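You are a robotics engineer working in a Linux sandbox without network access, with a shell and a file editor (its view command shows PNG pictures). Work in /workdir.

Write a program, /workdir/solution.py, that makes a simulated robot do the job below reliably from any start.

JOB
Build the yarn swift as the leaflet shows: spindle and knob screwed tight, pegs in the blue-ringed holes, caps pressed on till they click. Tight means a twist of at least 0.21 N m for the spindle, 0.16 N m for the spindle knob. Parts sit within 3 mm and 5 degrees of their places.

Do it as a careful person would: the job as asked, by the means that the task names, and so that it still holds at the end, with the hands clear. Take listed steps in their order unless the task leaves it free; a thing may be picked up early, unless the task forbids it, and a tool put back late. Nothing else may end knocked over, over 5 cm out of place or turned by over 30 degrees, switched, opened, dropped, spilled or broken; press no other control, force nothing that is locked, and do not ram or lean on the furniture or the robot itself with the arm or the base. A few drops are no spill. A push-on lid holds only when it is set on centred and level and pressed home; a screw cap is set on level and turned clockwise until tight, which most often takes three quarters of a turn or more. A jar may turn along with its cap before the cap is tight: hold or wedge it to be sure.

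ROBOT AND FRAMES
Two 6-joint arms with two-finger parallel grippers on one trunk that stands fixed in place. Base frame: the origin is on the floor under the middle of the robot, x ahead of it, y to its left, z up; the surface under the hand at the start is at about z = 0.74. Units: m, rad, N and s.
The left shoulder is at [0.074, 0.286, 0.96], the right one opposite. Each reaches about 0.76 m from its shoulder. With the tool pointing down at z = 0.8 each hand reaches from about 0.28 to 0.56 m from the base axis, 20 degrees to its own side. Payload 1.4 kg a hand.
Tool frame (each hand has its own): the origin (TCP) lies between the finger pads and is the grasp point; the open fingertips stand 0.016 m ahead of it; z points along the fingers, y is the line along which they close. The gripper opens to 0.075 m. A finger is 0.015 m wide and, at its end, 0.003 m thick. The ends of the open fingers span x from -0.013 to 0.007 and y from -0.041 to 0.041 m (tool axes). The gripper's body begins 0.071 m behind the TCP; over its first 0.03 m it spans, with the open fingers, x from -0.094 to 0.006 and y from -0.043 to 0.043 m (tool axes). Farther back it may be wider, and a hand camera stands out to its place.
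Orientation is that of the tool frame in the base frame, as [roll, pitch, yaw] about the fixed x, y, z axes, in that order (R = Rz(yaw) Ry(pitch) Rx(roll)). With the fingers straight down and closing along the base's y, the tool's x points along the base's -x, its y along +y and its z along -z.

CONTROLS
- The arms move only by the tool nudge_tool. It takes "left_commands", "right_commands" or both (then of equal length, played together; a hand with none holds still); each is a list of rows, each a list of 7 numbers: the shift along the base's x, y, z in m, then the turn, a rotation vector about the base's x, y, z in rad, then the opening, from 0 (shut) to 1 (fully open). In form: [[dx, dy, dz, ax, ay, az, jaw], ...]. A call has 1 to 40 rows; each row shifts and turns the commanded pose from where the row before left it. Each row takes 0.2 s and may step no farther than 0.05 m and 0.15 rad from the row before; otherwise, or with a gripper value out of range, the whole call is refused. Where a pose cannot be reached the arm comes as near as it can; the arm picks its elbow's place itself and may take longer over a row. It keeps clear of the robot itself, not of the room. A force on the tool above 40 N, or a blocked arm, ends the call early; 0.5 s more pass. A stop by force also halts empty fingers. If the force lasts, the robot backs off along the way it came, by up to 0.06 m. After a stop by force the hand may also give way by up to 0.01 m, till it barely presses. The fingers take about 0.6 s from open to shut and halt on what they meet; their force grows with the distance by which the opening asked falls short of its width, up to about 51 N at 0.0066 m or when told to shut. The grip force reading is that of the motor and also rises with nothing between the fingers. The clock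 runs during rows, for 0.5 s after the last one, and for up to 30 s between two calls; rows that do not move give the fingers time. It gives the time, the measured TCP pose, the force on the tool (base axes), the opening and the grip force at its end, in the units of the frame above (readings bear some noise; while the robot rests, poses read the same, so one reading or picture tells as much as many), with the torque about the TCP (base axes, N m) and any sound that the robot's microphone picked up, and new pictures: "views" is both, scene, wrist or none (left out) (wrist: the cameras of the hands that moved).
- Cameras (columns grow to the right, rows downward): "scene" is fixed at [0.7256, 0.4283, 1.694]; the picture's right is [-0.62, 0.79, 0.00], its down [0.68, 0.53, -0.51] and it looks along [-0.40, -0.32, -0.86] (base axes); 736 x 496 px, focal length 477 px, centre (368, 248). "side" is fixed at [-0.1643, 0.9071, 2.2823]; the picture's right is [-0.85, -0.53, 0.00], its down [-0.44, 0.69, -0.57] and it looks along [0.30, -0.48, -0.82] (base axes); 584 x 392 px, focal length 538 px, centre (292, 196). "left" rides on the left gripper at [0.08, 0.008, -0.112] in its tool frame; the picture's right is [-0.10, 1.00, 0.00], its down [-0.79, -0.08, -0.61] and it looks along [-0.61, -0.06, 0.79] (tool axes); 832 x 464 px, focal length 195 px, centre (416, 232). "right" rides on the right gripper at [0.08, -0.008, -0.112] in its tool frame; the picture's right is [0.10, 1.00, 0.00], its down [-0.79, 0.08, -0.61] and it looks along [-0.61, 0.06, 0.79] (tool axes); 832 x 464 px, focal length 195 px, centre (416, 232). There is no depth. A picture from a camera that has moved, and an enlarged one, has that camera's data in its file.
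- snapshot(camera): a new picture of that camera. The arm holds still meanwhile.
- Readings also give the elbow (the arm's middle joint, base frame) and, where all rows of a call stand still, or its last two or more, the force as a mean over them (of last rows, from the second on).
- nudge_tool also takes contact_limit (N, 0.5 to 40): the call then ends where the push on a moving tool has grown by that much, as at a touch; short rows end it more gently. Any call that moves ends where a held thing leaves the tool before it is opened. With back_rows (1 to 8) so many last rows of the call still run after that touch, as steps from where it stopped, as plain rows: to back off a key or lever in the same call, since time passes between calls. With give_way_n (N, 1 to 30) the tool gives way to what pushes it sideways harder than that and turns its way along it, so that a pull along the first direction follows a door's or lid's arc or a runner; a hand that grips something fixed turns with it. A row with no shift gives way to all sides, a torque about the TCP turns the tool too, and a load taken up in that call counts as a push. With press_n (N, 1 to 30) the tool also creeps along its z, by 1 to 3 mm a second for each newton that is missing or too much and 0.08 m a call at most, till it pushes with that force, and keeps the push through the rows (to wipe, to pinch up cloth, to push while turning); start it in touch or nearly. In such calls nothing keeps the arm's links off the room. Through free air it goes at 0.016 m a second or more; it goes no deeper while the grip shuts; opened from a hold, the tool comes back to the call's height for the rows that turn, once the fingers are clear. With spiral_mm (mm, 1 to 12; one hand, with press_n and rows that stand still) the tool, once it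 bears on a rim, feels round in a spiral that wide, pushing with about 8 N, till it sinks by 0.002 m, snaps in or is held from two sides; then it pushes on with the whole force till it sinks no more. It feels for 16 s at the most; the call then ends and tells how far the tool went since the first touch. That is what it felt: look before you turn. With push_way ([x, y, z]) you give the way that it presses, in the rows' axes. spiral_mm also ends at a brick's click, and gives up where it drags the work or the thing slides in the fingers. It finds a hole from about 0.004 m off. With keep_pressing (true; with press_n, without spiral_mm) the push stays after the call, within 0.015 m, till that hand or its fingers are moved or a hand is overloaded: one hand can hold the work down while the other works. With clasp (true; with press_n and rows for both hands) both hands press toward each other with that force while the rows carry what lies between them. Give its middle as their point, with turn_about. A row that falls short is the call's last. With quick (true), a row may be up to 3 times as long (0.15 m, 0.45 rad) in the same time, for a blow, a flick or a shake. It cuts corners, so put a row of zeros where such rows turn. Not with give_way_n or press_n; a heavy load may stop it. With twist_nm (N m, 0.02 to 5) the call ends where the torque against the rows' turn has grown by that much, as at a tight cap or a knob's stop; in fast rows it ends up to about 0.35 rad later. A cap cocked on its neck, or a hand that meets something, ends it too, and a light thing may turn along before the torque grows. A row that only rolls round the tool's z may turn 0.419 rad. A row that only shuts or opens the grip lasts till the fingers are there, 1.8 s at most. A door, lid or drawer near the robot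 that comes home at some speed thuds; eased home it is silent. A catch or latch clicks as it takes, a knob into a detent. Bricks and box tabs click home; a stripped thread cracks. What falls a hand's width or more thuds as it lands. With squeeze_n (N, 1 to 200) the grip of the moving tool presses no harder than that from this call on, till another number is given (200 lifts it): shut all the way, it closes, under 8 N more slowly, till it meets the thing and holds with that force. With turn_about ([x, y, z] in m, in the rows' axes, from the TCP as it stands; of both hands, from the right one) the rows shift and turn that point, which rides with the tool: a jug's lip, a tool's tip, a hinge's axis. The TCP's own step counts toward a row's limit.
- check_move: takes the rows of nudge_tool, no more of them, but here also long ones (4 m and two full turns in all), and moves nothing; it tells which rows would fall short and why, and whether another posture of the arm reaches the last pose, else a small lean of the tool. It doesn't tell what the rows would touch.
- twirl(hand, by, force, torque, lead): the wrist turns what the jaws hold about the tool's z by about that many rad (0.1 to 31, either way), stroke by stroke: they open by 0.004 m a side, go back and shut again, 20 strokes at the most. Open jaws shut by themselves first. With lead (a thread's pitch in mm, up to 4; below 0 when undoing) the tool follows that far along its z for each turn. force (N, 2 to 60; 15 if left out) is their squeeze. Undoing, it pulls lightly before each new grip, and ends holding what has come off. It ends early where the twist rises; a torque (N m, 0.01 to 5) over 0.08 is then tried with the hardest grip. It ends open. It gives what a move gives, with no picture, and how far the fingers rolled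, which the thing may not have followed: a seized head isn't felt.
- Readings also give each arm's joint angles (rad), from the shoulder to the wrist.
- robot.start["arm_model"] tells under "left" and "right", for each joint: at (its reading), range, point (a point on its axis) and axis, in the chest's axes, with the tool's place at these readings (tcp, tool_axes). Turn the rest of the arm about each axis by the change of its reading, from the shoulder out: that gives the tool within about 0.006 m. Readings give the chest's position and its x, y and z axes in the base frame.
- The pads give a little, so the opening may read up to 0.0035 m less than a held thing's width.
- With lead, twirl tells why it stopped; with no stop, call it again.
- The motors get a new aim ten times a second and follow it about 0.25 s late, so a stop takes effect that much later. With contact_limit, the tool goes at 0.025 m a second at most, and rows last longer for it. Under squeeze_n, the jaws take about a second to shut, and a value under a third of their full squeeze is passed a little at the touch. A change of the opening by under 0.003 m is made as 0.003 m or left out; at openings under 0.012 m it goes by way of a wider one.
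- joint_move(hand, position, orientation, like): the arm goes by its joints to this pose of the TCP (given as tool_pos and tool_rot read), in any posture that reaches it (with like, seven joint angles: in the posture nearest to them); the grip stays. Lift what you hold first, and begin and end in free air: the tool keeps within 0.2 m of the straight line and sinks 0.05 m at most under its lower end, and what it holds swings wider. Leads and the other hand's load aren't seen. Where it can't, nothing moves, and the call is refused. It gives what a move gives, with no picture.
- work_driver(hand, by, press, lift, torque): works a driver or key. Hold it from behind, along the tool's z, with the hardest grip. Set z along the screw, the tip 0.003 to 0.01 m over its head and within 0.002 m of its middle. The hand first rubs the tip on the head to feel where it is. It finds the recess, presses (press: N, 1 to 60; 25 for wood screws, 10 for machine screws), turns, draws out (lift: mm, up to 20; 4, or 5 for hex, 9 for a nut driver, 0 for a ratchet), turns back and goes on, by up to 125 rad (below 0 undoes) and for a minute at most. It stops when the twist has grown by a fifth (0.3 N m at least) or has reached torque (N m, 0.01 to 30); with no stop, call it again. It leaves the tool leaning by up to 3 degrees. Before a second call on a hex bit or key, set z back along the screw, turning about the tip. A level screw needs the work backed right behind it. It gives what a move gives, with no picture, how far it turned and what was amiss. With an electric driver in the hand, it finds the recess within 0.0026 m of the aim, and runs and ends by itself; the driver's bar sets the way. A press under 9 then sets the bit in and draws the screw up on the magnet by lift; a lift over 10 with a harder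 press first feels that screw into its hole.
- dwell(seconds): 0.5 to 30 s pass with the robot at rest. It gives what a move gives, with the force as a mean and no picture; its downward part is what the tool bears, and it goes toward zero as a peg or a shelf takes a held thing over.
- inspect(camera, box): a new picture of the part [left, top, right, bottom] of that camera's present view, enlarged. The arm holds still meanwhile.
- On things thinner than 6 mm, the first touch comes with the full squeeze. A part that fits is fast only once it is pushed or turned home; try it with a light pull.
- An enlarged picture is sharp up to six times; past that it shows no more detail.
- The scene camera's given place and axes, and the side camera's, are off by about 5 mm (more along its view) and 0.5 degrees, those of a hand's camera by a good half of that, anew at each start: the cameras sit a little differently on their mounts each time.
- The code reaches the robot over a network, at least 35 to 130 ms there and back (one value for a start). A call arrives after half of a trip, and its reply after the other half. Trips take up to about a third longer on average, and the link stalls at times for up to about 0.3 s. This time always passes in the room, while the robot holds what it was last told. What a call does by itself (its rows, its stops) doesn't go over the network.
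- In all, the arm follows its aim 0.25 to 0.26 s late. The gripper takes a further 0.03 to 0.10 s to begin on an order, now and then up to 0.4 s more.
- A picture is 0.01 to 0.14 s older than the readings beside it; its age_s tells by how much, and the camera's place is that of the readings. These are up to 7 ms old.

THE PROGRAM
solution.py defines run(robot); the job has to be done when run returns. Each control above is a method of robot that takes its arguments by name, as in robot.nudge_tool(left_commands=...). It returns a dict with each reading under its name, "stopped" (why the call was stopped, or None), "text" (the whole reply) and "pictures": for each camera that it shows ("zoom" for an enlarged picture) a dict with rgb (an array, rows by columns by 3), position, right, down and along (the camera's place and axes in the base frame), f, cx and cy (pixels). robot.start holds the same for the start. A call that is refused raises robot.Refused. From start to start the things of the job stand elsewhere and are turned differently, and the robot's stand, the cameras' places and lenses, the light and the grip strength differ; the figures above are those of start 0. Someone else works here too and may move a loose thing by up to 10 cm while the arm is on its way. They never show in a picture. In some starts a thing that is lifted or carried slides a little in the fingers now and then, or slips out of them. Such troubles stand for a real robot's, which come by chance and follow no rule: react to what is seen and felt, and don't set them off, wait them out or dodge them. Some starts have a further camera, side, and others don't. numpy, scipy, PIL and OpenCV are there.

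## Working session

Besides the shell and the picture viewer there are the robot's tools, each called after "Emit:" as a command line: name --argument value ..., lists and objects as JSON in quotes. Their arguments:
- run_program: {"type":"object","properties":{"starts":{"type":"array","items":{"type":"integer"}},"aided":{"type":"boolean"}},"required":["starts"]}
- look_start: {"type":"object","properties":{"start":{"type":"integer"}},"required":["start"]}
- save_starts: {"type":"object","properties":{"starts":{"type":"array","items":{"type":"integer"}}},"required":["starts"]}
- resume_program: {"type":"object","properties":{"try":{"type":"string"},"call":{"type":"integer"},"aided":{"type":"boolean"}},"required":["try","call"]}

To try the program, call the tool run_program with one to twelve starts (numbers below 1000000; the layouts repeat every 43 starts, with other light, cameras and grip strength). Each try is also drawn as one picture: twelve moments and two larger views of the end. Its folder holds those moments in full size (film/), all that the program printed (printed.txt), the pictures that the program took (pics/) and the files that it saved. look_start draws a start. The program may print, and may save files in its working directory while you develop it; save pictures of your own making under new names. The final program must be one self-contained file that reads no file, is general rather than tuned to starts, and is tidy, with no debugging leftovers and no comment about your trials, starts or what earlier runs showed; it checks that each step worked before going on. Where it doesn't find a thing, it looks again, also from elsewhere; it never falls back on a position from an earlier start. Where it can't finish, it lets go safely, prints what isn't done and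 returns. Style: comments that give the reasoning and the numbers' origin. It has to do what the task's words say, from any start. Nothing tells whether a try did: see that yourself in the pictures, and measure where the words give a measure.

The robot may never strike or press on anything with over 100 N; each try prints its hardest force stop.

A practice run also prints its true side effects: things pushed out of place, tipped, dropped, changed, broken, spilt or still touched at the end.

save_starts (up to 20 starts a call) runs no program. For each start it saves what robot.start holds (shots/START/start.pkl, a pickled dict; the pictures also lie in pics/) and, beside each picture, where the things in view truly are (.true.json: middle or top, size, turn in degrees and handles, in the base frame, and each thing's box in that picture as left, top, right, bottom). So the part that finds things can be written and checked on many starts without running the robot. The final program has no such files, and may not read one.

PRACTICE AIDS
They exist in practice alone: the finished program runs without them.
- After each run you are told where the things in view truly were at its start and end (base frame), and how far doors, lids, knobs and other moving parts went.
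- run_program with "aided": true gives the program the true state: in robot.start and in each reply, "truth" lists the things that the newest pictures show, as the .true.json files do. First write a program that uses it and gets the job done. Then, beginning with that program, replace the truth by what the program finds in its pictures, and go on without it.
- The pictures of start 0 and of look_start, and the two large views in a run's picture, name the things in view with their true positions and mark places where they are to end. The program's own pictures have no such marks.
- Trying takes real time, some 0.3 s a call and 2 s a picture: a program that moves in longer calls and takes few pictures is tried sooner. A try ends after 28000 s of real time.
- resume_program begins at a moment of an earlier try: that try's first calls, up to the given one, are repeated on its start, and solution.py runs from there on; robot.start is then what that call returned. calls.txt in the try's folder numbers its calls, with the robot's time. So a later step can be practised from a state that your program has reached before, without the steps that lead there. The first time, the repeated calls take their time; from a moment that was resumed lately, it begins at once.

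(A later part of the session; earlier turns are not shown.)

View /workdir/runs/002_start0/pics/001_zoom.png

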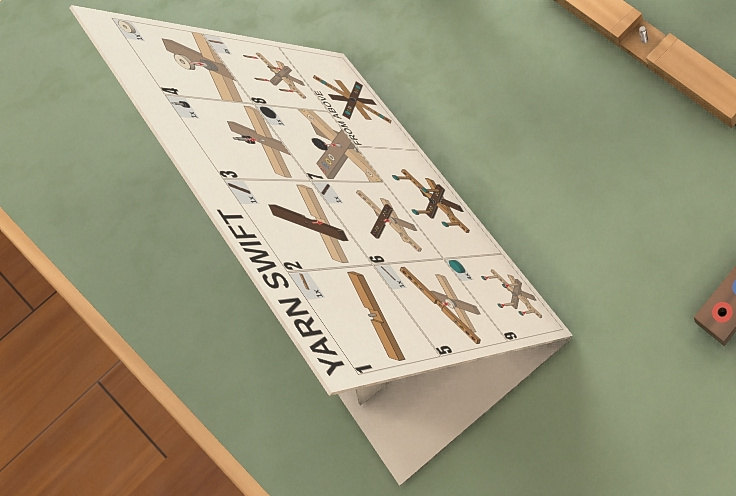

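View /workdir/runs/002_start0/pics/008_zoom.png

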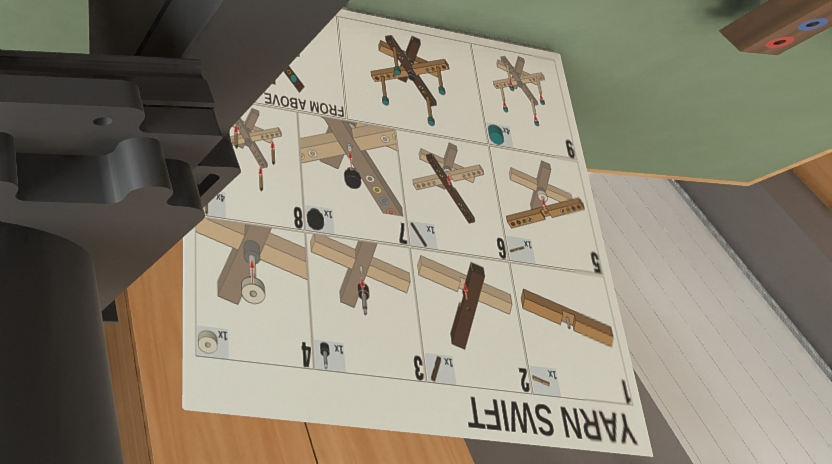

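View /workdir/runs/002_start0/pics/005_zoom.png

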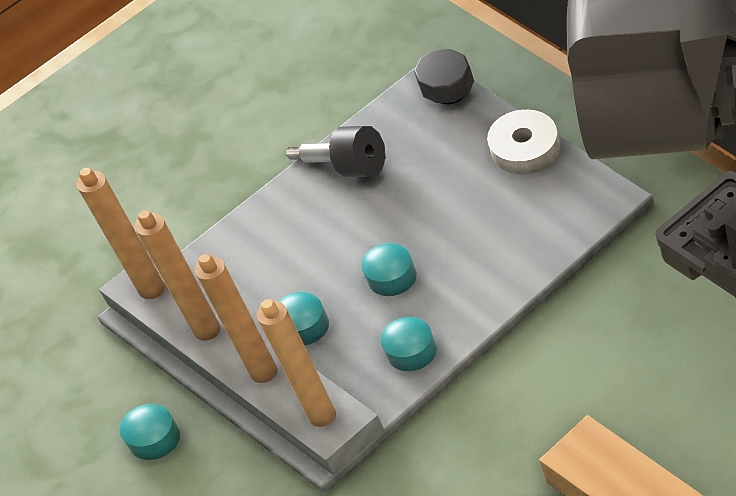

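View /workdir/runs/002_start0/pics/006_zoom.png

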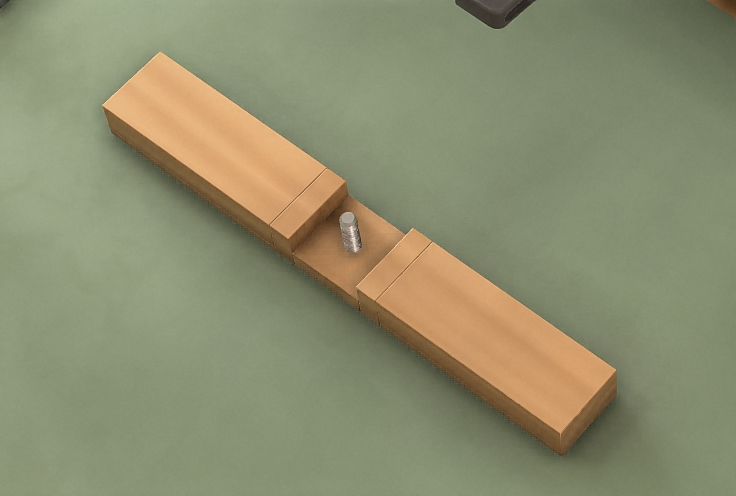

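View /workdir/runs/002_start0/pics/007_zoom.png

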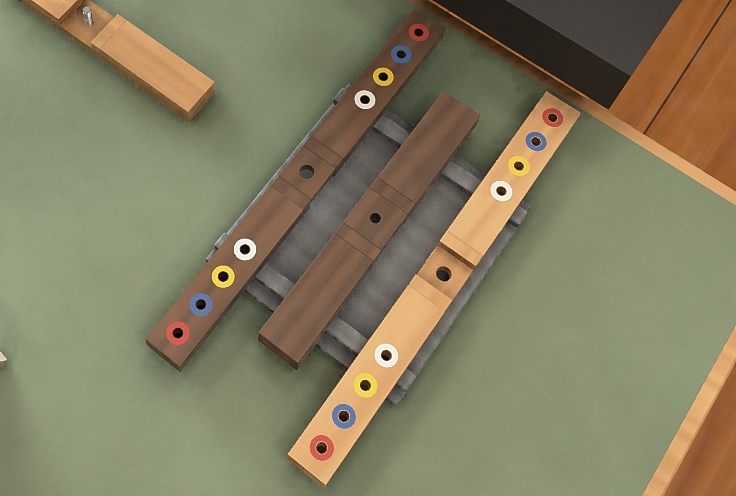

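View /workdir/runs/002_start0/pics/009_zoom.png

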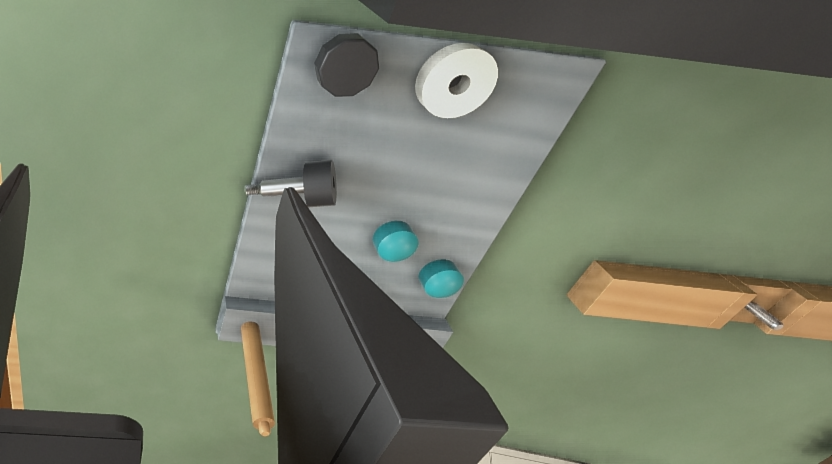

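```bash
cd /workdir; cat > /tmp/t.py <<'E'
import json,pickle,glob
for s in range(20):
    st=pickle.load(open(f'shots/{s}/start.pkl','rb'))
    th={}
    print('---',s,list(st['pictures'].keys()),st['left_tool_pos'],st['right_tool_pos'],st['chest position'],st['pictures']['scene']['position'],st['pictures']['scene']['f'],st['pictures']['left']['f'],st['pictures']['scene']['rgb'].shape)
    T=json.load(open(f'shots/{s}/pics/000_scene.true.json'))['things']
    for t in T:
        print('   ',t['name'][:16].ljust(16),t['centre'],t['yaw'],t['tilt'], t['size'] if s<1 else '', end=';' )
        if t['name'] in('dark swift arm','spindle','peg rack'):print()
E
python3 /tmp/t.py
```

```text
--- 0 ['scene', 'right', 'left', 'side'] [0.2718, 0.0344, 0.9638] [0.2041, -0.5157, 0.9624] [0.0, -0.0002, 0.9599] [0.7256 0.4283 1.694 ] 476.9 195.1 (496, 736, 3)
    pale swift foot  [0.365, -0.01, 0.759] -90.0 0 [0.28, 0.04, 0.038];    dark swift foot  [0.37, 0.325, 0.768] 0.0 0 [0.28, 0.04, 0.024];    nylon bush       [0.212, -0.336, 0.754] 84.0 0 [0.044, 0.044, 0.012];    pale swift arm   [0.37, 0.397, 0.766] 0.0 0 [0.4, 0.036, 0.02];    dark swift arm   [0.37, 0.253, 0.766] 0.0 0 [0.4, 0.036, 0.02];
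    skein peg        [0.44, -0.27, 0.808] -90.0 0 [0.016, 0.016, 0.117];    skein peg        [0.44, -0.32, 0.808] -90.0 0 [0.016, 0.016, 0.117];    skein peg        [0.44, -0.37, 0.808] -90.0 0 [0.016, 0.016, 0.117];    skein peg        [0.44, -0.42, 0.808] -90.0 0 [0.016, 0.016, 0.117];    spindle          [0.298, -0.422, 0.759] -65.0 107 [0.032, 0.032, 0.063];
    spindle knob     [0.208, -0.41, 0.759] -136.0 0 [0.036, 0.036, 0.022];    peg cap          [0.37, -0.275, 0.758] -90.0 0 [0.03, 0.03, 0.02];    peg cap          [0.397, -0.34, 0.758] 114.0 0 [0.03, 0.03, 0.02];    peg cap          [0.505, -0.353, 0.75] -41.0 0 [0.03, 0.03, 0.02];    peg cap          [0.338, -0.326, 0.758] -131.0 0 [0.03, 0.03, 0.02];    peg rack         [0.33, -0.345, 0.752] -90.0 0 [0.2, 0.28, 0.024];
--- 1 ['scene', 'right', 'left', 'side'] [0.312, 0.1144, 0.9635] [0.2375, -0.4969, 0.9621] [0.0, 0.0001, 0.9601] [ 0.8758 -0.6157  1.6358] 540.4 195.1 (496, 736, 3)
    pale swift foot  [0.515, 0.04, 0.759] -90.0 0 ;    dark swift foot  [0.52, 0.375, 0.768] 0.0 0 ;    nylon bush       [0.372, -0.186, 0.752] 0.0 15 ;    pale swift arm   [0.52, 0.447, 0.766] 0.0 0 ;    dark swift arm   [0.52, 0.303, 0.766] 0.0 0 ;
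    skein peg        [0.59, -0.22, 0.808] -90.0 0 ;    skein peg        [0.59, -0.27, 0.808] -90.0 0 ;    skein peg        [0.59, -0.32, 0.808] -90.0 0 ;    skein peg        [0.59, -0.37, 0.808] -90.0 0 ;    spindle          [0.444, -0.422, 0.752] 100.0 105 ;
    spindle knob     [0.375, -0.443, 0.751] -171.0 0 ;    peg cap          [0.465, -0.278, 0.758] 30.0 0 ;    peg cap          [0.538, -0.284, 0.758] -61.0 0 ;    peg cap          [0.543, -0.406, 0.755] 133.0 21 ;    peg cap          [0.397, -0.271, 0.758] -2.0 0 ;    peg rack         [0.48, -0.295, 0.752] -90.0 0 ;
--- 2 ['scene', 'right', 'left', 'side'] [0.3024, 0.3971, 0.9596] [0.2071, -0.52, 0.9627] [-0.0, 0.0001, 0.9599] [1.0618 0.4257 1.4718] 529.2 195.1 (496, 736, 3)
    pale swift foot  [0.415, -0.01, 0.759] -90.0 0 ;    dark swift foot  [0.42, 0.325, 0.768] 0.0 0 ;    nylon bush       [0.264, -0.246, 0.754] 63.0 0 ;    pale swift arm   [0.42, 0.397, 0.766] 0.0 0 ;    dark swift arm   [0.42, 0.253, 0.766] 0.0 0 ;
    skein peg        [0.49, -0.27, 0.808] -90.0 0 ;    skein peg        [0.49, -0.32, 0.808] -90.0 0 ;    skein peg        [0.49, -0.37, 0.808] -90.0 0 ;    skein peg        [0.49, -0.42, 0.808] -90.0 0 ;    spindle          [0.338, -0.506, 0.752] -116.0 105 ;
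    spindle knob     [0.261, -0.361, 0.759] -123.0 0 ;    peg cap          [0.42, -0.275, 0.758] -90.0 0 ;    peg cap          [0.45, -0.348, 0.758] 11.0 0 ;    peg cap          [0.536, -0.469, 0.75] 101.0 0 ;    peg cap          [0.355, -0.315, 0.758] -90.0 0 ;    bar rest         [0.42, 0.325, 0.748] -90.0 0 ;--- 3 ['scene', 'right', 'left', 'side'] [0.2575, 0.0929, 1.0118] [0.251, -0.477, 1.0013] [0.0001, -0.0001, 0.9599] [ 1.2081 -0.6571  1.7394] 681.4 195.1 (496, 736, 3)
    pale swift foot  [0.365, 0.09, 0.759] -90.0 0 ;    dark swift foot  [0.37, 0.425, 0.768] 0.0 0 ;    nylon bush       [0.235, -0.19, 0.754] -90.0 0 ;    pale swift arm   [0.37, 0.497, 0.766] 0.0 0 ;    dark swift arm   [0.37, 0.353, 0.766] 0.0 0 ;
    skein peg        [0.44, -0.17, 0.808] -90.0 0 ;    skein peg        [0.44, -0.22, 0.808] -90.0 0 ;    skein peg        [0.44, -0.27, 0.808] -90.0 0 ;    skein peg        [0.44, -0.32, 0.808] -90.0 0 ;    spindle          [0.344, -0.366, 0.752] -19.0 105 ;
    spindle knob     [0.307, -0.293, 0.759] 97.0 0 ;    peg cap          [0.37, -0.175, 0.758] -90.0 0 ;    peg cap          [0.37, -0.24, 0.758] -90.0 0 ;    peg cap          [0.511, -0.347, 0.75] 23.0 0 ;    peg cap          [0.244, -0.244, 0.758] -107.0 0 ;    peg rack         [0.33, -0.245, 0.752] -90.0 0 ;
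--- 4 ['scene', 'right', 'left', 'side'] [0.3053, 0.3841, 0.9642] [0.193, -0.5213, 0.9646] [0.0002, -0.0002, 0.9598] [1.3984 0.2044 1.8159] 681.4 195.1 (496, 736, 3)
    pale swift foot  [0.435, -0.015, 0.759] 176.0 0 ;    dark swift foot  [0.47, 0.275, 0.768] 0.0 0 ;    nylon bush       [0.325, -0.29, 0.753] -5.0 19 ;    pale swift arm   [0.47, 0.347, 0.766] 0.0 0 ;    dark swift arm   [0.47, 0.203, 0.766] 0.0 0 ;
    skein peg        [0.54, -0.32, 0.808] -90.0 0 ;    skein peg        [0.54, -0.37, 0.808] -90.0 0 ;    skein peg        [0.54, -0.42, 0.808] -90.0 0 ;    skein peg        [0.54, -0.47, 0.808] -90.0 0 ;    spindle          [0.362, -0.525, 0.752] -155.0 105 ;
    spindle knob     [0.311, -0.46, 0.759] 89.0 0 ;    peg cap          [0.47, -0.325, 0.758] -90.0 0 ;    peg cap          [0.344, -0.367, 0.758] 174.0 0 ;    peg cap          [0.512, -0.521, 0.75] 130.0 0 ;    peg cap          [0.443, -0.413, 0.758] 55.0 0 ;    bar rest         [0.47, 0.275, 0.748] -90.0 0 ;--- 5 ['scene', 'right', 'left', 'side'] [0.3161, 0.1075, 0.9884] [0.2605, -0.4663, 0.9617] [0.0, 0.0, 0.9601] [ 0.0654 -0.1455  1.8443] 473.5 195.1 (496, 736, 3)
    pale swift foot  [0.465, 0.09, 0.759] -90.0 0 ;    dark swift foot  [0.514, 0.436, 0.768] -176.0 0 ;    nylon bush       [0.335, -0.19, 0.754] -90.0 0 ;    pale swift arm   [0.47, 0.497, 0.766] 0.0 0 ;    dark swift arm   [0.47, 0.353, 0.766] 0.0 0 ;
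    skein peg        [0.54, -0.17, 0.808] -90.0 0 ;    skein peg        [0.54, -0.22, 0.808] -90.0 0 ;    skein peg        [0.54, -0.27, 0.808] -90.0 0 ;    skein peg        [0.54, -0.32, 0.808] -90.0 0 ;    spindle          [0.308, -0.261, 0.76] -18.0 105 ;
    spindle knob     [0.341, -0.39, 0.751] 64.0 0 ;    peg cap          [0.47, -0.175, 0.758] -90.0 0 ;    peg cap          [0.47, -0.24, 0.758] -90.0 0 ;    peg cap          [0.601, -0.286, 0.75] -178.0 0 ;    peg cap          [0.405, -0.215, 0.758] -90.0 0 ;    peg rack         [0.43, -0.245, 0.752] -90.0 0 ;
--- 6 ['scene', 'right', 'left', 'side'] [0.2837, 0.4306, 0.9611] [0.2331, -0.4897, 1.0295] [0.0001, -0.0, 0.9602] [0.2332 0.2506 1.9185] 489.5 195.1 (496, 736, 3)
    pale swift foot  [0.415, 0.04, 0.759] -90.0 0 ;    dark swift foot  [0.42, 0.375, 0.768] 0.0 0 ;    nylon bush       [0.246, -0.267, 0.754] -72.0 0 ;    pale swift arm   [0.452, 0.504, 0.757] 4.0 28 ;    dark swift arm   [0.42, 0.303, 0.766] 0.0 0 ;
    skein peg        [0.49, -0.22, 0.808] -90.0 0 ;    skein peg        [0.49, -0.27, 0.808] -90.0 0 ;    skein peg        [0.49, -0.32, 0.808] -90.0 0 ;    skein peg        [0.49, -0.37, 0.808] -90.0 0 ;    spindle          [0.295, -0.386, 0.76] 19.0 105 ;
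    spindle knob     [0.373, -0.426, 0.751] 64.0 0 ;    peg cap          [0.42, -0.225, 0.758] -90.0 0 ;    peg cap          [0.42, -0.29, 0.758] -90.0 0 ;    peg cap          [0.521, -0.419, 0.75] -116.0 0 ;    peg cap          [0.342, -0.288, 0.758] -88.0 0 ;    bar rest         [0.42, 0.375, 0.748] -90.0 0 ;--- 7 ['scene', 'right', 'left', 'side'] [0.2789, 0.4344, 1.0015] [0.2425, -0.4902, 0.994] [-0.0001, 0.0002, 0.9599] [ 0.7817 -0.6062  1.6557] 533.6 195.1 (496, 736, 3)
    pale swift foot  [0.485, 0.032, 0.759] 178.0 0 ;    dark swift foot  [0.47, 0.375, 0.768] 0.0 0 ;    nylon bush       [0.291, -0.243, 0.754] 155.0 0 ;    pale swift arm   [0.47, 0.447, 0.766] 0.0 0 ;    dark swift arm   [0.47, 0.303, 0.766] 0.0 0 ;
    skein peg        [0.54, -0.22, 0.808] -90.0 0 ;    skein peg        [0.54, -0.27, 0.808] -90.0 0 ;    skein peg        [0.54, -0.32, 0.808] -90.0 0 ;    skein peg        [0.54, -0.37, 0.808] -90.0 0 ;    spindle          [0.42, -0.313, 0.76] -5.0 105 ;
    spindle knob     [0.349, -0.416, 0.758] 4.0 90 ;    peg cap          [0.47, -0.225, 0.758] -90.0 0 ;    peg cap          [0.49, -0.29, 0.758] 176.0 0 ;    peg cap          [0.582, -0.355, 0.754] 8.0 19 ;    peg cap          [0.405, -0.265, 0.758] -90.0 0 ;    bar rest         [0.47, 0.375, 0.748] -90.0 0 ;--- 8 ['scene', 'right', 'left', 'side'] [0.3461, 0.1924, 0.9643] [0.2789, -0.4363, 1.0074] [-0.0001, -0.0001, 0.96] [ 1.0213 -0.4577  1.557 ] 655.3 195.1 (496, 736, 3)
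    pale swift foot  [0.351, 0.142, 0.759] 8.0 0 ;    dark swift foot  [0.37, 0.475, 0.768] 0.0 0 ;    nylon bush       [0.211, -0.177, 0.754] 162.0 0 ;    pale swift arm   [0.425, 0.621, 0.759] -154.0 3 ;    dark swift arm   [0.37, 0.403, 0.766] 0.0 0 ;
    skein peg        [0.44, -0.12, 0.808] -90.0 0 ;    skein peg        [0.44, -0.17, 0.808] -90.0 0 ;    skein peg        [0.44, -0.22, 0.808] -90.0 0 ;    skein peg        [0.44, -0.27, 0.808] -90.0 0 ;    spindle          [0.339, -0.277, 0.759] -48.0 108 ;
    spindle knob     [0.221, -0.304, 0.755] 31.0 50 ;    peg cap          [0.37, -0.125, 0.758] -90.0 0 ;    peg cap          [0.481, -0.19, 0.754] 80.0 20 ;    peg cap          [0.362, -0.334, 0.75] -48.0 0 ;    peg cap          [0.324, -0.179, 0.758] 163.0 0 ;    bar rest         [0.37, 0.475, 0.748] -90.0 0 ;--- 9 ['scene', 'right', 'left', 'side'] [0.3164, 0.105, 0.9639] [0.2373, -0.4959, 0.9849] [-0.0001, 0.0001, 0.96] [1.0024 0.3934 1.691 ] 506.6 195.1 (496, 736, 3)
    pale swift foot  [0.415, 0.04, 0.759] -90.0 0 ;    dark swift foot  [0.42, 0.375, 0.768] 0.0 0 ;    nylon bush       [0.269, -0.239, 0.754] -52.0 0 ;    pale swift arm   [0.504, 0.489, 0.759] -1.0 36 ;    dark swift arm   [0.42, 0.303, 0.766] 0.0 0 ;
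    skein peg        [0.49, -0.22, 0.808] -90.0 0 ;    skein peg        [0.49, -0.27, 0.808] -90.0 0 ;    skein peg        [0.49, -0.32, 0.808] -90.0 0 ;    skein peg        [0.49, -0.37, 0.808] -90.0 0 ;    spindle          [0.237, -0.398, 0.757] -155.0 115 ;
    spindle knob     [0.257, -0.322, 0.759] -57.0 0 ;    peg cap          [0.42, -0.225, 0.758] -90.0 0 ;    peg cap          [0.42, -0.29, 0.758] -90.0 0 ;    peg cap          [0.562, -0.31, 0.75] 134.0 0 ;    peg cap          [0.358, -0.285, 0.758] 28.0 0 ;    peg rack         [0.38, -0.295, 0.752] -90.0 0 ;
--- 10 ['scene', 'right', 'left', 'side'] [0.269, 0.0508, 0.9644] [0.3394, -0.2013, 0.9643] [-0.0, 0.0001, 0.9599] [ 0.1164 -1.0824  1.6685] 681.4 195.1 (496, 736, 3)
    pale swift foot  [0.336, 0.037, 0.759] -172.0 0 ;    dark swift foot  [0.37, 0.375, 0.768] 0.0 0 ;    nylon bush       [0.198, -0.271, 0.754] 2.0 0 ;    pale swift arm   [0.37, 0.447, 0.766] 0.0 0 ;    dark swift arm   [0.37, 0.303, 0.766] 0.0 0 ;
    skein peg        [0.44, -0.22, 0.808] -90.0 0 ;    skein peg        [0.44, -0.27, 0.808] -90.0 0 ;    skein peg        [0.44, -0.32, 0.808] -90.0 0 ;    skein peg        [0.44, -0.37, 0.808] -90.0 0 ;    spindle          [0.31, -0.355, 0.779] -90.0 0 ;
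    spindle knob     [0.229, -0.404, 0.755] -64.0 50 ;    peg cap          [0.37, -0.225, 0.758] -90.0 0 ;    peg cap          [0.384, -0.285, 0.758] -171.0 0 ;    peg cap          [0.514, -0.361, 0.75] -40.0 0 ;    peg cap          [0.305, -0.265, 0.758] -90.0 0 ;    peg rack         [0.33, -0.295, 0.752] -90.0 0 ;
--- 11 ['scene', 'right', 'left', 'side'] [0.3183, 0.0972, 0.964] [0.2532, -0.478, 0.9613] [-0.0, 0.0001, 0.9598] [1.2197 0.2148 1.5357] 623.9 195.1 (496, 736, 3)
    pale swift foot  [0.465, 0.09, 0.759] -90.0 0 ;    dark swift foot  [0.47, 0.425, 0.768] 0.0 0 ;    nylon bush       [0.308, -0.167, 0.754] 118.0 0 ;    pale swift arm   [0.47, 0.497, 0.766] 0.0 0 ;    dark swift arm   [0.47, 0.353, 0.766] 0.0 0 ;
    skein peg        [0.54, -0.17, 0.808] -90.0 0 ;    skein peg        [0.54, -0.22, 0.808] -90.0 0 ;    skein peg        [0.54, -0.27, 0.808] -90.0 0 ;    skein peg        [0.54, -0.32, 0.808] -90.0 0 ;    spindle          [0.409, -0.376, 0.753] 13.0 99 ;
    spindle knob     [0.314, -0.284, 0.759] -116.0 0 ;    peg cap          [0.47, -0.175, 0.758] -90.0 0 ;    peg cap          [0.47, -0.24, 0.758] -90.0 0 ;    peg cap          [0.486, -0.325, 0.758] 65.0 0 ;    peg cap          [0.405, -0.215, 0.758] -90.0 0 ;    peg rack         [0.43, -0.245, 0.752] -90.0 0 ;
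--- 12 ['scene', 'right', 'left', 'side'] [0.2679, 0.0497, 0.9877] [0.221, -0.5027, 0.9926] [0.0001, 0.0001, 0.9601] [ 1.138  -0.0905  1.6733] 590.4 195.1 (496, 736, 3)
    pale swift foot  [0.415, -0.01, 0.759] -90.0 0 ;    dark swift foot  [0.42, 0.325, 0.768] 0.0 0 ;    nylon bush       [0.265, -0.321, 0.754] 55.0 0 ;    pale swift arm   [0.475, 0.465, 0.75] 168.0 0 ;    dark swift arm   [0.42, 0.253, 0.766] 0.0 0 ;
    skein peg        [0.49, -0.27, 0.808] -90.0 0 ;    skein peg        [0.49, -0.32, 0.808] -90.0 0 ;    skein peg        [0.49, -0.37, 0.808] -90.0 0 ;    skein peg        [0.49, -0.42, 0.808] -90.0 0 ;    spindle          [0.363, -0.422, 0.76] 45.0 105 ;
    spindle knob     [0.349, -0.492, 0.751] -69.0 0 ;    peg cap          [0.42, -0.275, 0.758] -90.0 0 ;    peg cap          [0.27, -0.236, 0.755] 90.0 23 ;    peg cap          [0.42, -0.405, 0.758] -90.0 0 ;    peg cap          [0.391, -0.349, 0.758] 64.0 0 ;    peg rack         [0.38, -0.345, 0.752] -90.0 0 ;
--- 13 ['scene', 'right', 'left', 'side'] [0.2622, 0.073, 0.9917] [0.3352, -0.2083, 0.9634] [-0.0001, -0.0001, 0.9601] [ 0.9018 -0.4063  1.7025] 542.0 195.1 (496, 736, 3)
    pale swift foot  [0.365, 0.04, 0.759] -90.0 0 ;    dark swift foot  [0.37, 0.375, 0.768] 0.0 0 ;    nylon bush       [0.212, -0.197, 0.754] -154.0 0 ;    pale swift arm   [0.437, 0.507, 0.75] 179.0 0 ;    dark swift arm   [0.37, 0.303, 0.766] 0.0 0 ;
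    skein peg        [0.44, -0.22, 0.808] -90.0 0 ;    skein peg        [0.44, -0.27, 0.808] -90.0 0 ;    skein peg        [0.44, -0.32, 0.808] -90.0 0 ;    skein peg        [0.44, -0.37, 0.808] -90.0 0 ;    spindle          [0.28, -0.421, 0.752] -172.0 105 ;
    spindle knob     [0.207, -0.309, 0.759] 135.0 0 ;    peg cap          [0.37, -0.225, 0.758] -90.0 0 ;    peg cap          [0.399, -0.28, 0.758] -110.0 0 ;    peg cap          [0.355, -0.386, 0.758] 171.0 0 ;    peg cap          [0.305, -0.265, 0.758] -90.0 0 ;    peg rack         [0.33, -0.295, 0.752] -90.0 0 ;
--- 14 ['scene', 'right', 'left', 'side'] [0.2734, 0.0128, 0.964] [0.1835, -0.5268, 1.0075] [0.0, 0.0, 0.9598] [ 0.5535 -0.9183  1.4426] 486.0 195.1 (496, 736, 3)
    pale swift foot  [0.415, -0.06, 0.759] -90.0 0 ;    dark swift foot  [0.42, 0.275, 0.768] 0.0 0 ;    nylon bush       [0.266, -0.376, 0.754] -106.0 0 ;    pale swift arm   [0.445, 0.368, 0.766] -178.0 0 ;    dark swift arm   [0.42, 0.203, 0.766] 0.0 0 ;
    skein peg        [0.49, -0.32, 0.808] -90.0 0 ;    skein peg        [0.49, -0.37, 0.808] -90.0 0 ;    skein peg        [0.49, -0.42, 0.808] -90.0 0 ;    skein peg        [0.49, -0.47, 0.808] -90.0 0 ;    spindle          [0.341, -0.555, 0.752] -124.0 105 ;
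    spindle knob     [0.246, -0.457, 0.759] -159.0 0 ;    peg cap          [0.42, -0.325, 0.758] -90.0 0 ;    peg cap          [0.42, -0.39, 0.758] -90.0 0 ;    peg cap          [0.48, -0.542, 0.75] -78.0 0 ;    peg cap          [0.366, -0.392, 0.758] -43.0 0 ;    peg rack         [0.38, -0.395, 0.752] -90.0 0 ;
--- 15 ['scene', 'right', 'left', 'side'] [0.3039, 0.1344, 0.9891] [0.3215, -0.0851, 0.9628] [0.0002, 0.0, 0.9599] [1.0376 0.1938 1.6146] 596.2 195.1 (496, 736, 3)
    pale swift foot  [0.365, 0.14, 0.759] -90.0 0 ;    dark swift foot  [0.37, 0.475, 0.768] 0.0 0 ;    nylon bush       [0.256, -0.178, 0.754] -94.0 0 ;    pale swift arm   [0.37, 0.547, 0.766] 0.0 0 ;    dark swift arm   [0.37, 0.403, 0.766] 0.0 0 ;
    skein peg        [0.44, -0.12, 0.808] -90.0 0 ;    skein peg        [0.44, -0.17, 0.808] -90.0 0 ;    skein peg        [0.44, -0.22, 0.808] -90.0 0 ;    skein peg        [0.44, -0.27, 0.808] -90.0 0 ;    spindle          [0.333, -0.325, 0.752] 38.0 105 ;
    spindle knob     [0.219, -0.343, 0.751] 156.0 0 ;    peg cap          [0.37, -0.125, 0.758] -90.0 0 ;    peg cap          [0.335, -0.178, 0.758] 152.0 0 ;    peg cap          [0.401, -0.294, 0.758] 1.0 0 ;    peg cap          [0.184, -0.221, 0.756] 178.0 30 ;    peg rack         [0.33, -0.195, 0.752] -90.0 0 ;
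--- 16 ['scene', 'right', 'left', 'side'] [0.2827, 0.4325, 1.0034] [0.2382, -0.489, 1.0267] [-0.0001, -0.0001, 0.9601] [ 0.3135 -0.8682  1.4384] 508.0 195.1 (496, 736, 3)
    pale swift foot  [0.465, 0.04, 0.759] -90.0 0 ;    dark swift foot  [0.47, 0.375, 0.768] 0.0 0 ;    nylon bush       [0.338, -0.265, 0.754] 173.0 0 ;    pale swift arm   [0.47, 0.447, 0.766] 0.0 0 ;    dark swift arm   [0.47, 0.303, 0.766] 0.0 0 ;
    skein peg        [0.54, -0.22, 0.808] -90.0 0 ;    skein peg        [0.54, -0.27, 0.808] -90.0 0 ;    skein peg        [0.54, -0.32, 0.808] -90.0 0 ;    skein peg        [0.54, -0.37, 0.808] -90.0 0 ;    spindle          [0.287, -0.357, 0.757] 167.0 115 ;
    spindle knob     [0.407, -0.445, 0.751] 142.0 0 ;    peg cap          [0.47, -0.225, 0.758] -90.0 0 ;    peg cap          [0.468, -0.275, 0.758] -99.0 0 ;    peg cap          [0.614, -0.382, 0.75] -44.0 0 ;    peg cap          [0.326, -0.197, 0.758] -112.0 0 ;    bar rest         [0.47, 0.375, 0.748] -90.0 0 ;--- 17 ['scene', 'right', 'left', 'side'] [0.297, 0.4027, 0.9604] [0.2101, -0.5116, 0.9624] [0.0, -0.0001, 0.9599] [ 1.1112 -0.4695  1.5401] 544.4 195.1 (496, 736, 3)
    pale swift foot  [0.415, -0.01, 0.759] -90.0 0 ;    dark swift foot  [0.42, 0.325, 0.768] 0.0 0 ;    nylon bush       [0.258, -0.238, 0.752] -39.0 17 ;    pale swift arm   [0.482, 0.467, 0.75] 157.0 0 ;    dark swift arm   [0.42, 0.253, 0.766] 0.0 0 ;
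    skein peg        [0.49, -0.27, 0.808] -90.0 0 ;    skein peg        [0.49, -0.32, 0.808] -90.0 0 ;    skein peg        [0.49, -0.37, 0.808] -90.0 0 ;    skein peg        [0.49, -0.42, 0.808] -90.0 0 ;    spindle          [0.26, -0.467, 0.755] 79.0 95 ;
    spindle knob     [0.367, -0.407, 0.759] -22.0 0 ;    peg cap          [0.42, -0.275, 0.758] -90.0 0 ;    peg cap          [0.398, -0.322, 0.758] -162.0 0 ;    peg cap          [0.405, -0.48, 0.75] 96.0 0 ;    peg cap          [0.346, -0.339, 0.758] -122.0 0 ;    bar rest         [0.42, 0.325, 0.748] -90.0 0 ;--- 18 ['scene', 'right', 'left', 'side'] [0.2825, 0.4328, 1.006] [0.2398, -0.4929, 0.9959] [0.0002, 0.0001, 0.9601] [0.3373 0.6824 1.7088] 434.4 195.1 (496, 736, 3)
    pale swift foot  [0.465, 0.04, 0.759] -90.0 0 ;    dark swift foot  [0.47, 0.375, 0.768] 0.0 0 ;    nylon bush       [0.293, -0.292, 0.754] -81.0 0 ;    pale swift arm   [0.521, 0.471, 0.766] -176.0 0 ;    dark swift arm   [0.47, 0.303, 0.766] 0.0 0 ;
    skein peg        [0.54, -0.22, 0.808] -90.0 0 ;    skein peg        [0.54, -0.27, 0.808] -90.0 0 ;    skein peg        [0.54, -0.32, 0.808] -90.0 0 ;    skein peg        [0.54, -0.37, 0.808] -90.0 0 ;    spindle          [0.312, -0.369, 0.76] 12.0 105 ;
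    spindle knob     [0.421, -0.444, 0.751] 127.0 0 ;    peg cap          [0.47, -0.225, 0.758] -90.0 0 ;    peg cap          [0.47, -0.29, 0.758] -90.0 0 ;    peg cap          [0.487, -0.431, 0.75] -61.0 0 ;    peg cap          [0.405, -0.265, 0.758] -90.0 0 ;    bar rest         [0.47, 0.375, 0.748] -90.0 0 ;--- 19 ['scene', 'right', 'left', 'side'] [0.2735, 0.0204, 0.9643] [0.1994, -0.518, 0.9614] [-0.0001, -0.0002, 0.96] [-0.0639  0.8264  2.3223] 681.4 195.1 (496, 736, 3)
    pale swift foot  [0.515, -0.06, 0.759] -90.0 0 ;    dark swift foot  [0.52, 0.275, 0.768] 0.0 0 ;    nylon bush       [0.353, -0.393, 0.754] 15.0 0 ;    pale swift arm   [0.52, 0.347, 0.766] 0.0 0 ;    dark swift arm   [0.52, 0.203, 0.766] 0.0 0 ;
    skein peg        [0.59, -0.32, 0.808] -90.0 0 ;    skein peg        [0.59, -0.37, 0.808] -90.0 0 ;    skein peg        [0.59, -0.42, 0.808] -90.0 0 ;    skein peg        [0.59, -0.47, 0.808] -90.0 0 ;    spindle          [0.352, -0.509, 0.752] -85.0 105 ;
    spindle knob     [0.418, -0.535, 0.751] 90.0 0 ;    peg cap          [0.52, -0.325, 0.758] -90.0 0 ;    peg cap          [0.525, -0.381, 0.758] 80.0 0 ;    peg cap          [0.661, -0.477, 0.75] -123.0 0 ;    peg cap          [0.448, -0.39, 0.758] -145.0 0 ;    peg rack         [0.48, -0.395, 0.752] -90.0 0 ;
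```

```bash
cd /workdir; cat > /tmp/m.py <<'E'
from PIL import Image
import sys
ims=[Image.open(f'shots/{s}/pics/000_scene.png') for s in range(1,10)]
W,H=736,496
M=Image.new('RGB',(W*3,H*3))
for i,im in enumerate(ims): M.paste(im,((i%3)*W,(i//3)*H))
M.save('/tmp/m.png')
E
python3 /tmp/m.py
```

```text
(no output)
```

View /tmp/m.png

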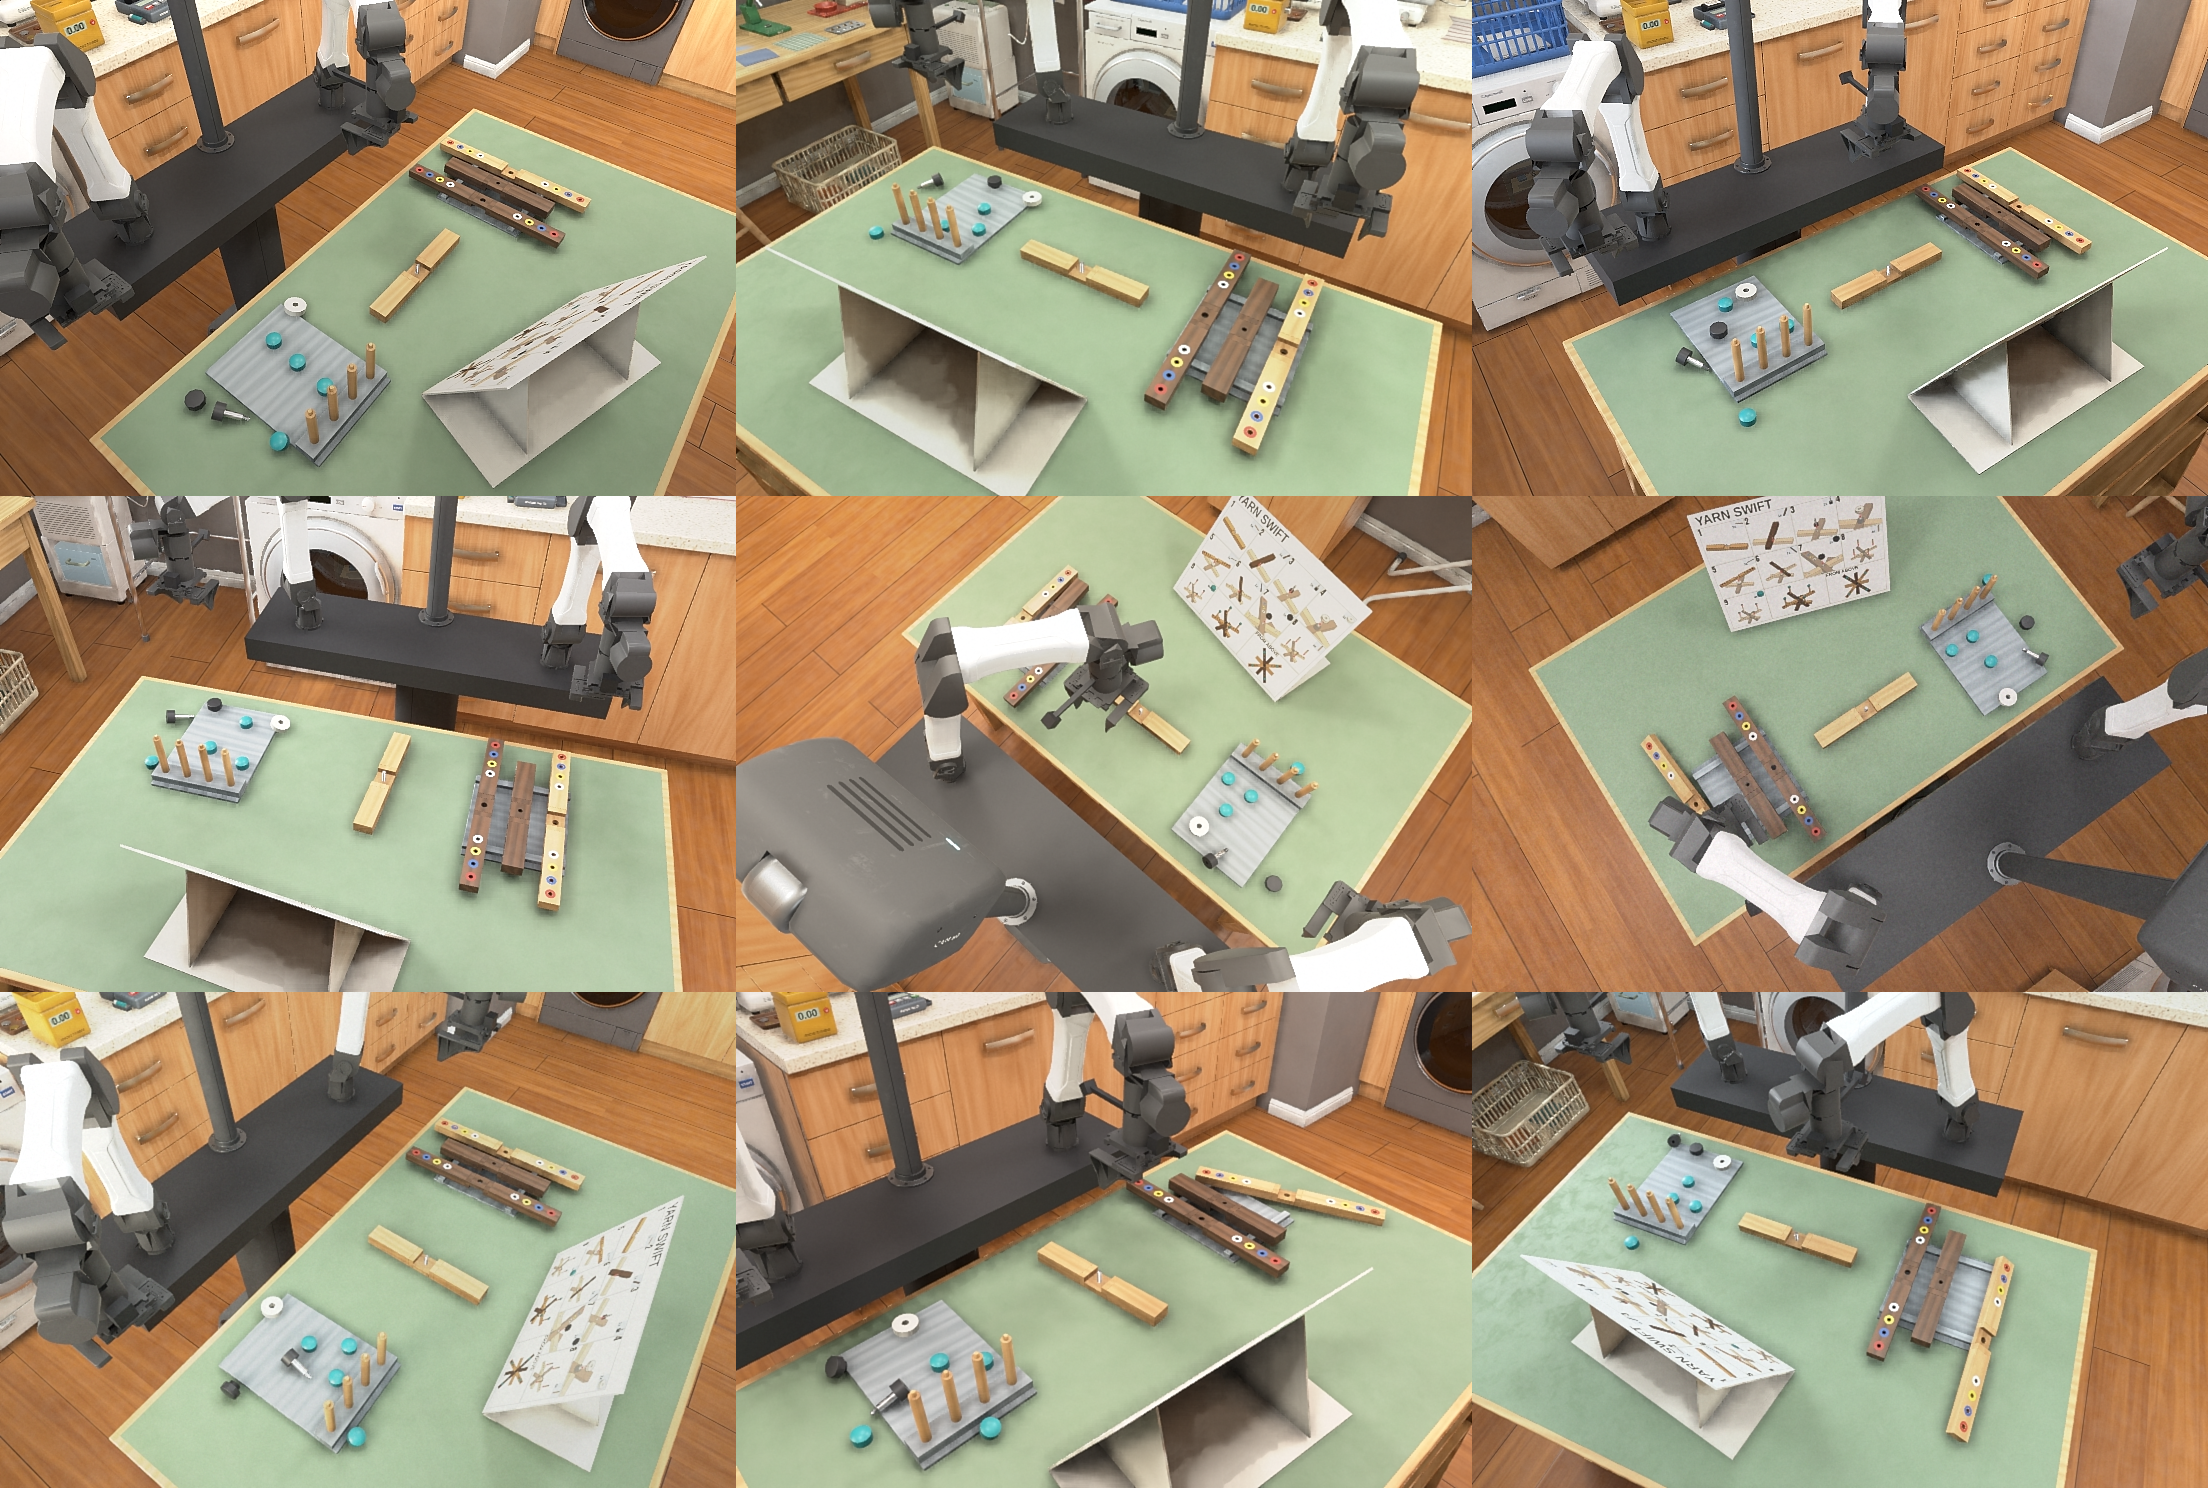

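```bash
cd /workdir; cat > solution.py <<'E'
import numpy as np, sys, os, time
def run(robot):
    print(os.getcwd(), sys.version, os.cpu_count(), os.path.exists('/workdir/shots'))
    print(robot.start['truth'] if 'truth' in robot.start else None)
    for box in ([215,0,430,140],[230,20,330,90],[310,0,430,70],[230,70,340,140],[320,50,430,120]):
        r=robot.inspect(camera='scene',box=box)
    print(r.keys())
    def mv(rows,**k):
        t=time.time()
        r=robot.nudge_tool(right_commands=rows,**k)
        print(rows[0],len(rows),k,'->',r['clock'],r['right_tool_pos'],r['right_tool_rot'],r['right_force'],r['right_joint angles'],r['stopped'],round(time.time()-t,2))
        return r
    r=mv([[0.02,0.03,0,0,0,0,1]]*5)
    print(r['text']); print(r.keys())
    r=mv([[0,0,0,0,0,0,1]]*3)
    print(r['text'])
    r=mv([[0,0,-0.01,0,0,0,1]]*3)
    for ax in range(3):
        for s in (1,-1):
            for i in range(8):
                d=[0,0,0,0,0,0,1]; d[ax]=0.001*s
                mv([d])
    r=mv([[0,0,0,0,0,0,1]]*1,views='wrist')
    print(r['text']); print(r.get('truth'))
    r=robot.check_move(right_commands=[[0.4,0,0,0,0,0,1]])
    print(r)
E
```

```text
(no output)
```

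Emit:
run_program --starts '[6]'

```text
start 6: the program ran to its end; ended at 43 s after 58 calls; force stops 0; side effects: none; picture: runs/003_start6/film.png
truly, at the start (base frame, m): pale swift foot middle [0.415, 0.04, 0.759], turned -90.0 degrees; dark swift foot middle [0.42, 0.375, 0.768], turned 0.0 degrees; nylon bush middle [0.246, -0.267, 0.754], turned -72.0 degrees; pale swift arm middle [0.452, 0.504, 0.757], turned 4.0 degrees; dark swift arm middle [0.42, 0.303, 0.766], turned 0.0 degrees; skein peg middle [0.49, -0.22, 0.808], turned -90.0 degrees; skein peg middle [0.49, -0.27, 0.808], turned -90.0 degrees; skein peg middle [0.49, -0.32, 0.808], turned -90.0 degrees; skein peg middle [0.49, -0.37, 0.808], turned -90.0 degrees; spindle middle [0.295, -0.386, 0.76], turned 19.0 degrees; spindle knob middle [0.373, -0.426, 0.751], turned 64.0 degrees; peg cap middle [0.42, -0.225, 0.758], turned -90.0 degrees; peg cap middle [0.42, -0.29, 0.758], turned -90.0 degrees; peg cap middle [0.521, -0.419, 0.75], turned -116.0 degrees; peg cap middle [0.342, -0.288, 0.758], turned -88.0 degrees; bar rest middle [0.42, 0.375, 0.748], turned -90.0 degrees
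truly, at the end (base frame, m): pale swift foot middle [0.415, 0.04, 0.759], turned -90.0 degrees; dark swift foot middle [0.42, 0.375, 0.768], turned 0.0 degrees; nylon bush middle [0.246, -0.267, 0.754], turned -72.0 degrees; pale swift arm middle [0.452, 0.504, 0.757], turned 4.0 degrees; dark swift arm middle [0.42, 0.303, 0.766], turned 0.0 degrees; skein peg middle [0.49, -0.22, 0.808], turned -90.0 degrees; skein peg middle [0.49, -0.27, 0.808], turned -90.0 degrees; skein peg middle [0.49, -0.32, 0.808], turned -90.0 degrees; skein peg middle [0.49, -0.37, 0.808], turned -90.0 degrees; spindle middle [0.295, -0.386, 0.76], turned 19.0 degrees; spindle knob middle [0.373, -0.426, 0.751], turned 64.0 degrees; peg cap middle [0.42, -0.225, 0.758], turned -90.0 degrees; peg cap middle [0.42, -0.29, 0.758], turned -90.0 degrees; peg cap middle [0.521, -0.419, 0.75], turned -116.0 degrees; peg cap middle [0.342, -0.288, 0.758], turned -88.0 degrees; bar rest middle [0.42, 0.375, 0.748], turned -90.0 degrees
0053] [-3.136, -0.004, 3.135] [-0.3, -0.7, 0.0] [-0.115, 0.19, 0.0, 1.517, 1.438, 1.578, -0.108] None 0.82
[0, 0, -0.001, 0, 0, 0, 1] 1 {} -> 38.0 [0.3342, -0.3372, 1.0053] [-3.136, -0.004, 3.135] [1.1, 0.6, -0.3] [-0.113, 0.19, 0.0, 1.517, 1.436, 1.578, -0.108] None 0.81
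[0, 0, -0.001, 0, 0, 0, 1] 1 {} -> 38.8 [0.3338, -0.3375, 1.0033] [-3.136, -0.005, 3.135] [1.2, -0.2, 1.1] [-0.115, 0.19, 0.0, 1.525, 1.431, 1.578, -0.108] None 1.34
[0, 0, -0.001, 0, 0, 0, 1] 1 {} -> 39.6 [0.3338, -0.3373, 1.0026] [-3.136, -0.005, 3.136] [2.0, 0.0, 0.5] [-0.115, 0.19, 0.0, 1.527, 1.428, 1.578, -0.108] None 0.89
[0, 0, -0.001, 0, 0, 0, 1] 1 {} -> 40.4 [0.3346, -0.3375, 1.0018] [-3.135, -0.004, 3.136] [1.3, -0.5, 1.5] [-0.115, 0.19, 0.0, 1.531, 1.422, 1.578, -0.108] None 0.9
[0, 0, -0.001, 0, 0, 0, 1] 1 {} -> 41.2 [0.3336, -0.3373, 1.0006] [-3.136, -0.007, 3.135] [2.8, -1.4, 1.1] [-0.115, 0.19, 0.0, 1.536, 1.422, 1.578, -0.108] None 0.9
[0, 0, -0.001, 0, 0, 0, 1] 1 {} -> 42.0 [0.3343, -0.3377, 1.0] [-3.135, -0.003, 3.135] [1.7, -0.9, 1.1] [-0.115, 0.19, 0.0, 1.538, 1.417, 1.578, -0.108] None 0.87
[0, 0, 0, 0, 0, 0, 1] 1 {'views': 'wrist'} -> 42.7 [0.3343, -0.3377, 1.0] [-3.135, -0.003, 3.135] [1.2, 0.3, 0.6] [-0.115, 0.19, 0.0, 1.538, 1.417, 1.578, -0.108] None 1.79
clock: 42.7
left_tool_pos: [0.2837, 0.4306, 0.9611]
left_tool_rot: [3.13, -0.002, -3.138]
left_force: [0.5, -0.1, 0.2]
left_mean force: [0.25, -0.03, -0.07]
left_ft_torque: [0.0, 0.02, -0.04]
left_grip_width: 0.075
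left_grip_force: 0.1
left_joint angles: [-0.447, 0.098, 0.0, 1.799, 1.241, 1.583, -0.443]
left_elbow: [0.101, 0.3201, 1.223]
right_tool_pos: [0.3343, -0.3377, 1.0]
right_tool_rot: [-3.135, -0.003, 3.135]
right_force: [1.2, 0.3, 0.6]
right_mean force: [1.83, 0.24, 1.62]
right_ft_torque: [0.03, -0.01, -0.05]
right_grip_width: 0.075
right_grip_force: 0.0
right_joint angles: [-0.115, 0.19, 0.0, 1.538, 1.417, 1.578, -0.108]
right_elbow: [0.1299, -0.308, 1.2189]
right joints allow a turn about the tool's z of: [2.269, -1.92]
chest position: [0.0001, -0.0, 0.9602]
chest axes: [[1.0, 0.0, 0.0], [0.0, 1.0, 0.0], [0.0, 0.0, 1.0]]
None
{'stopped': None, 'text': 'right hand would fall short: row 1 (row 1: joint 4 at its end (1 is at the shoulder); short by 0.321 m and 0.0 rad; no clear posture reaches the last pose from here)', 'right hand would fall short': 'row 1 (row 1: joint 4 at its end (1 is at the shoulder); short by 0.321 m and 0.0 rad; no clear posture reaches the last pose from here)', 'pictures': {}}
```

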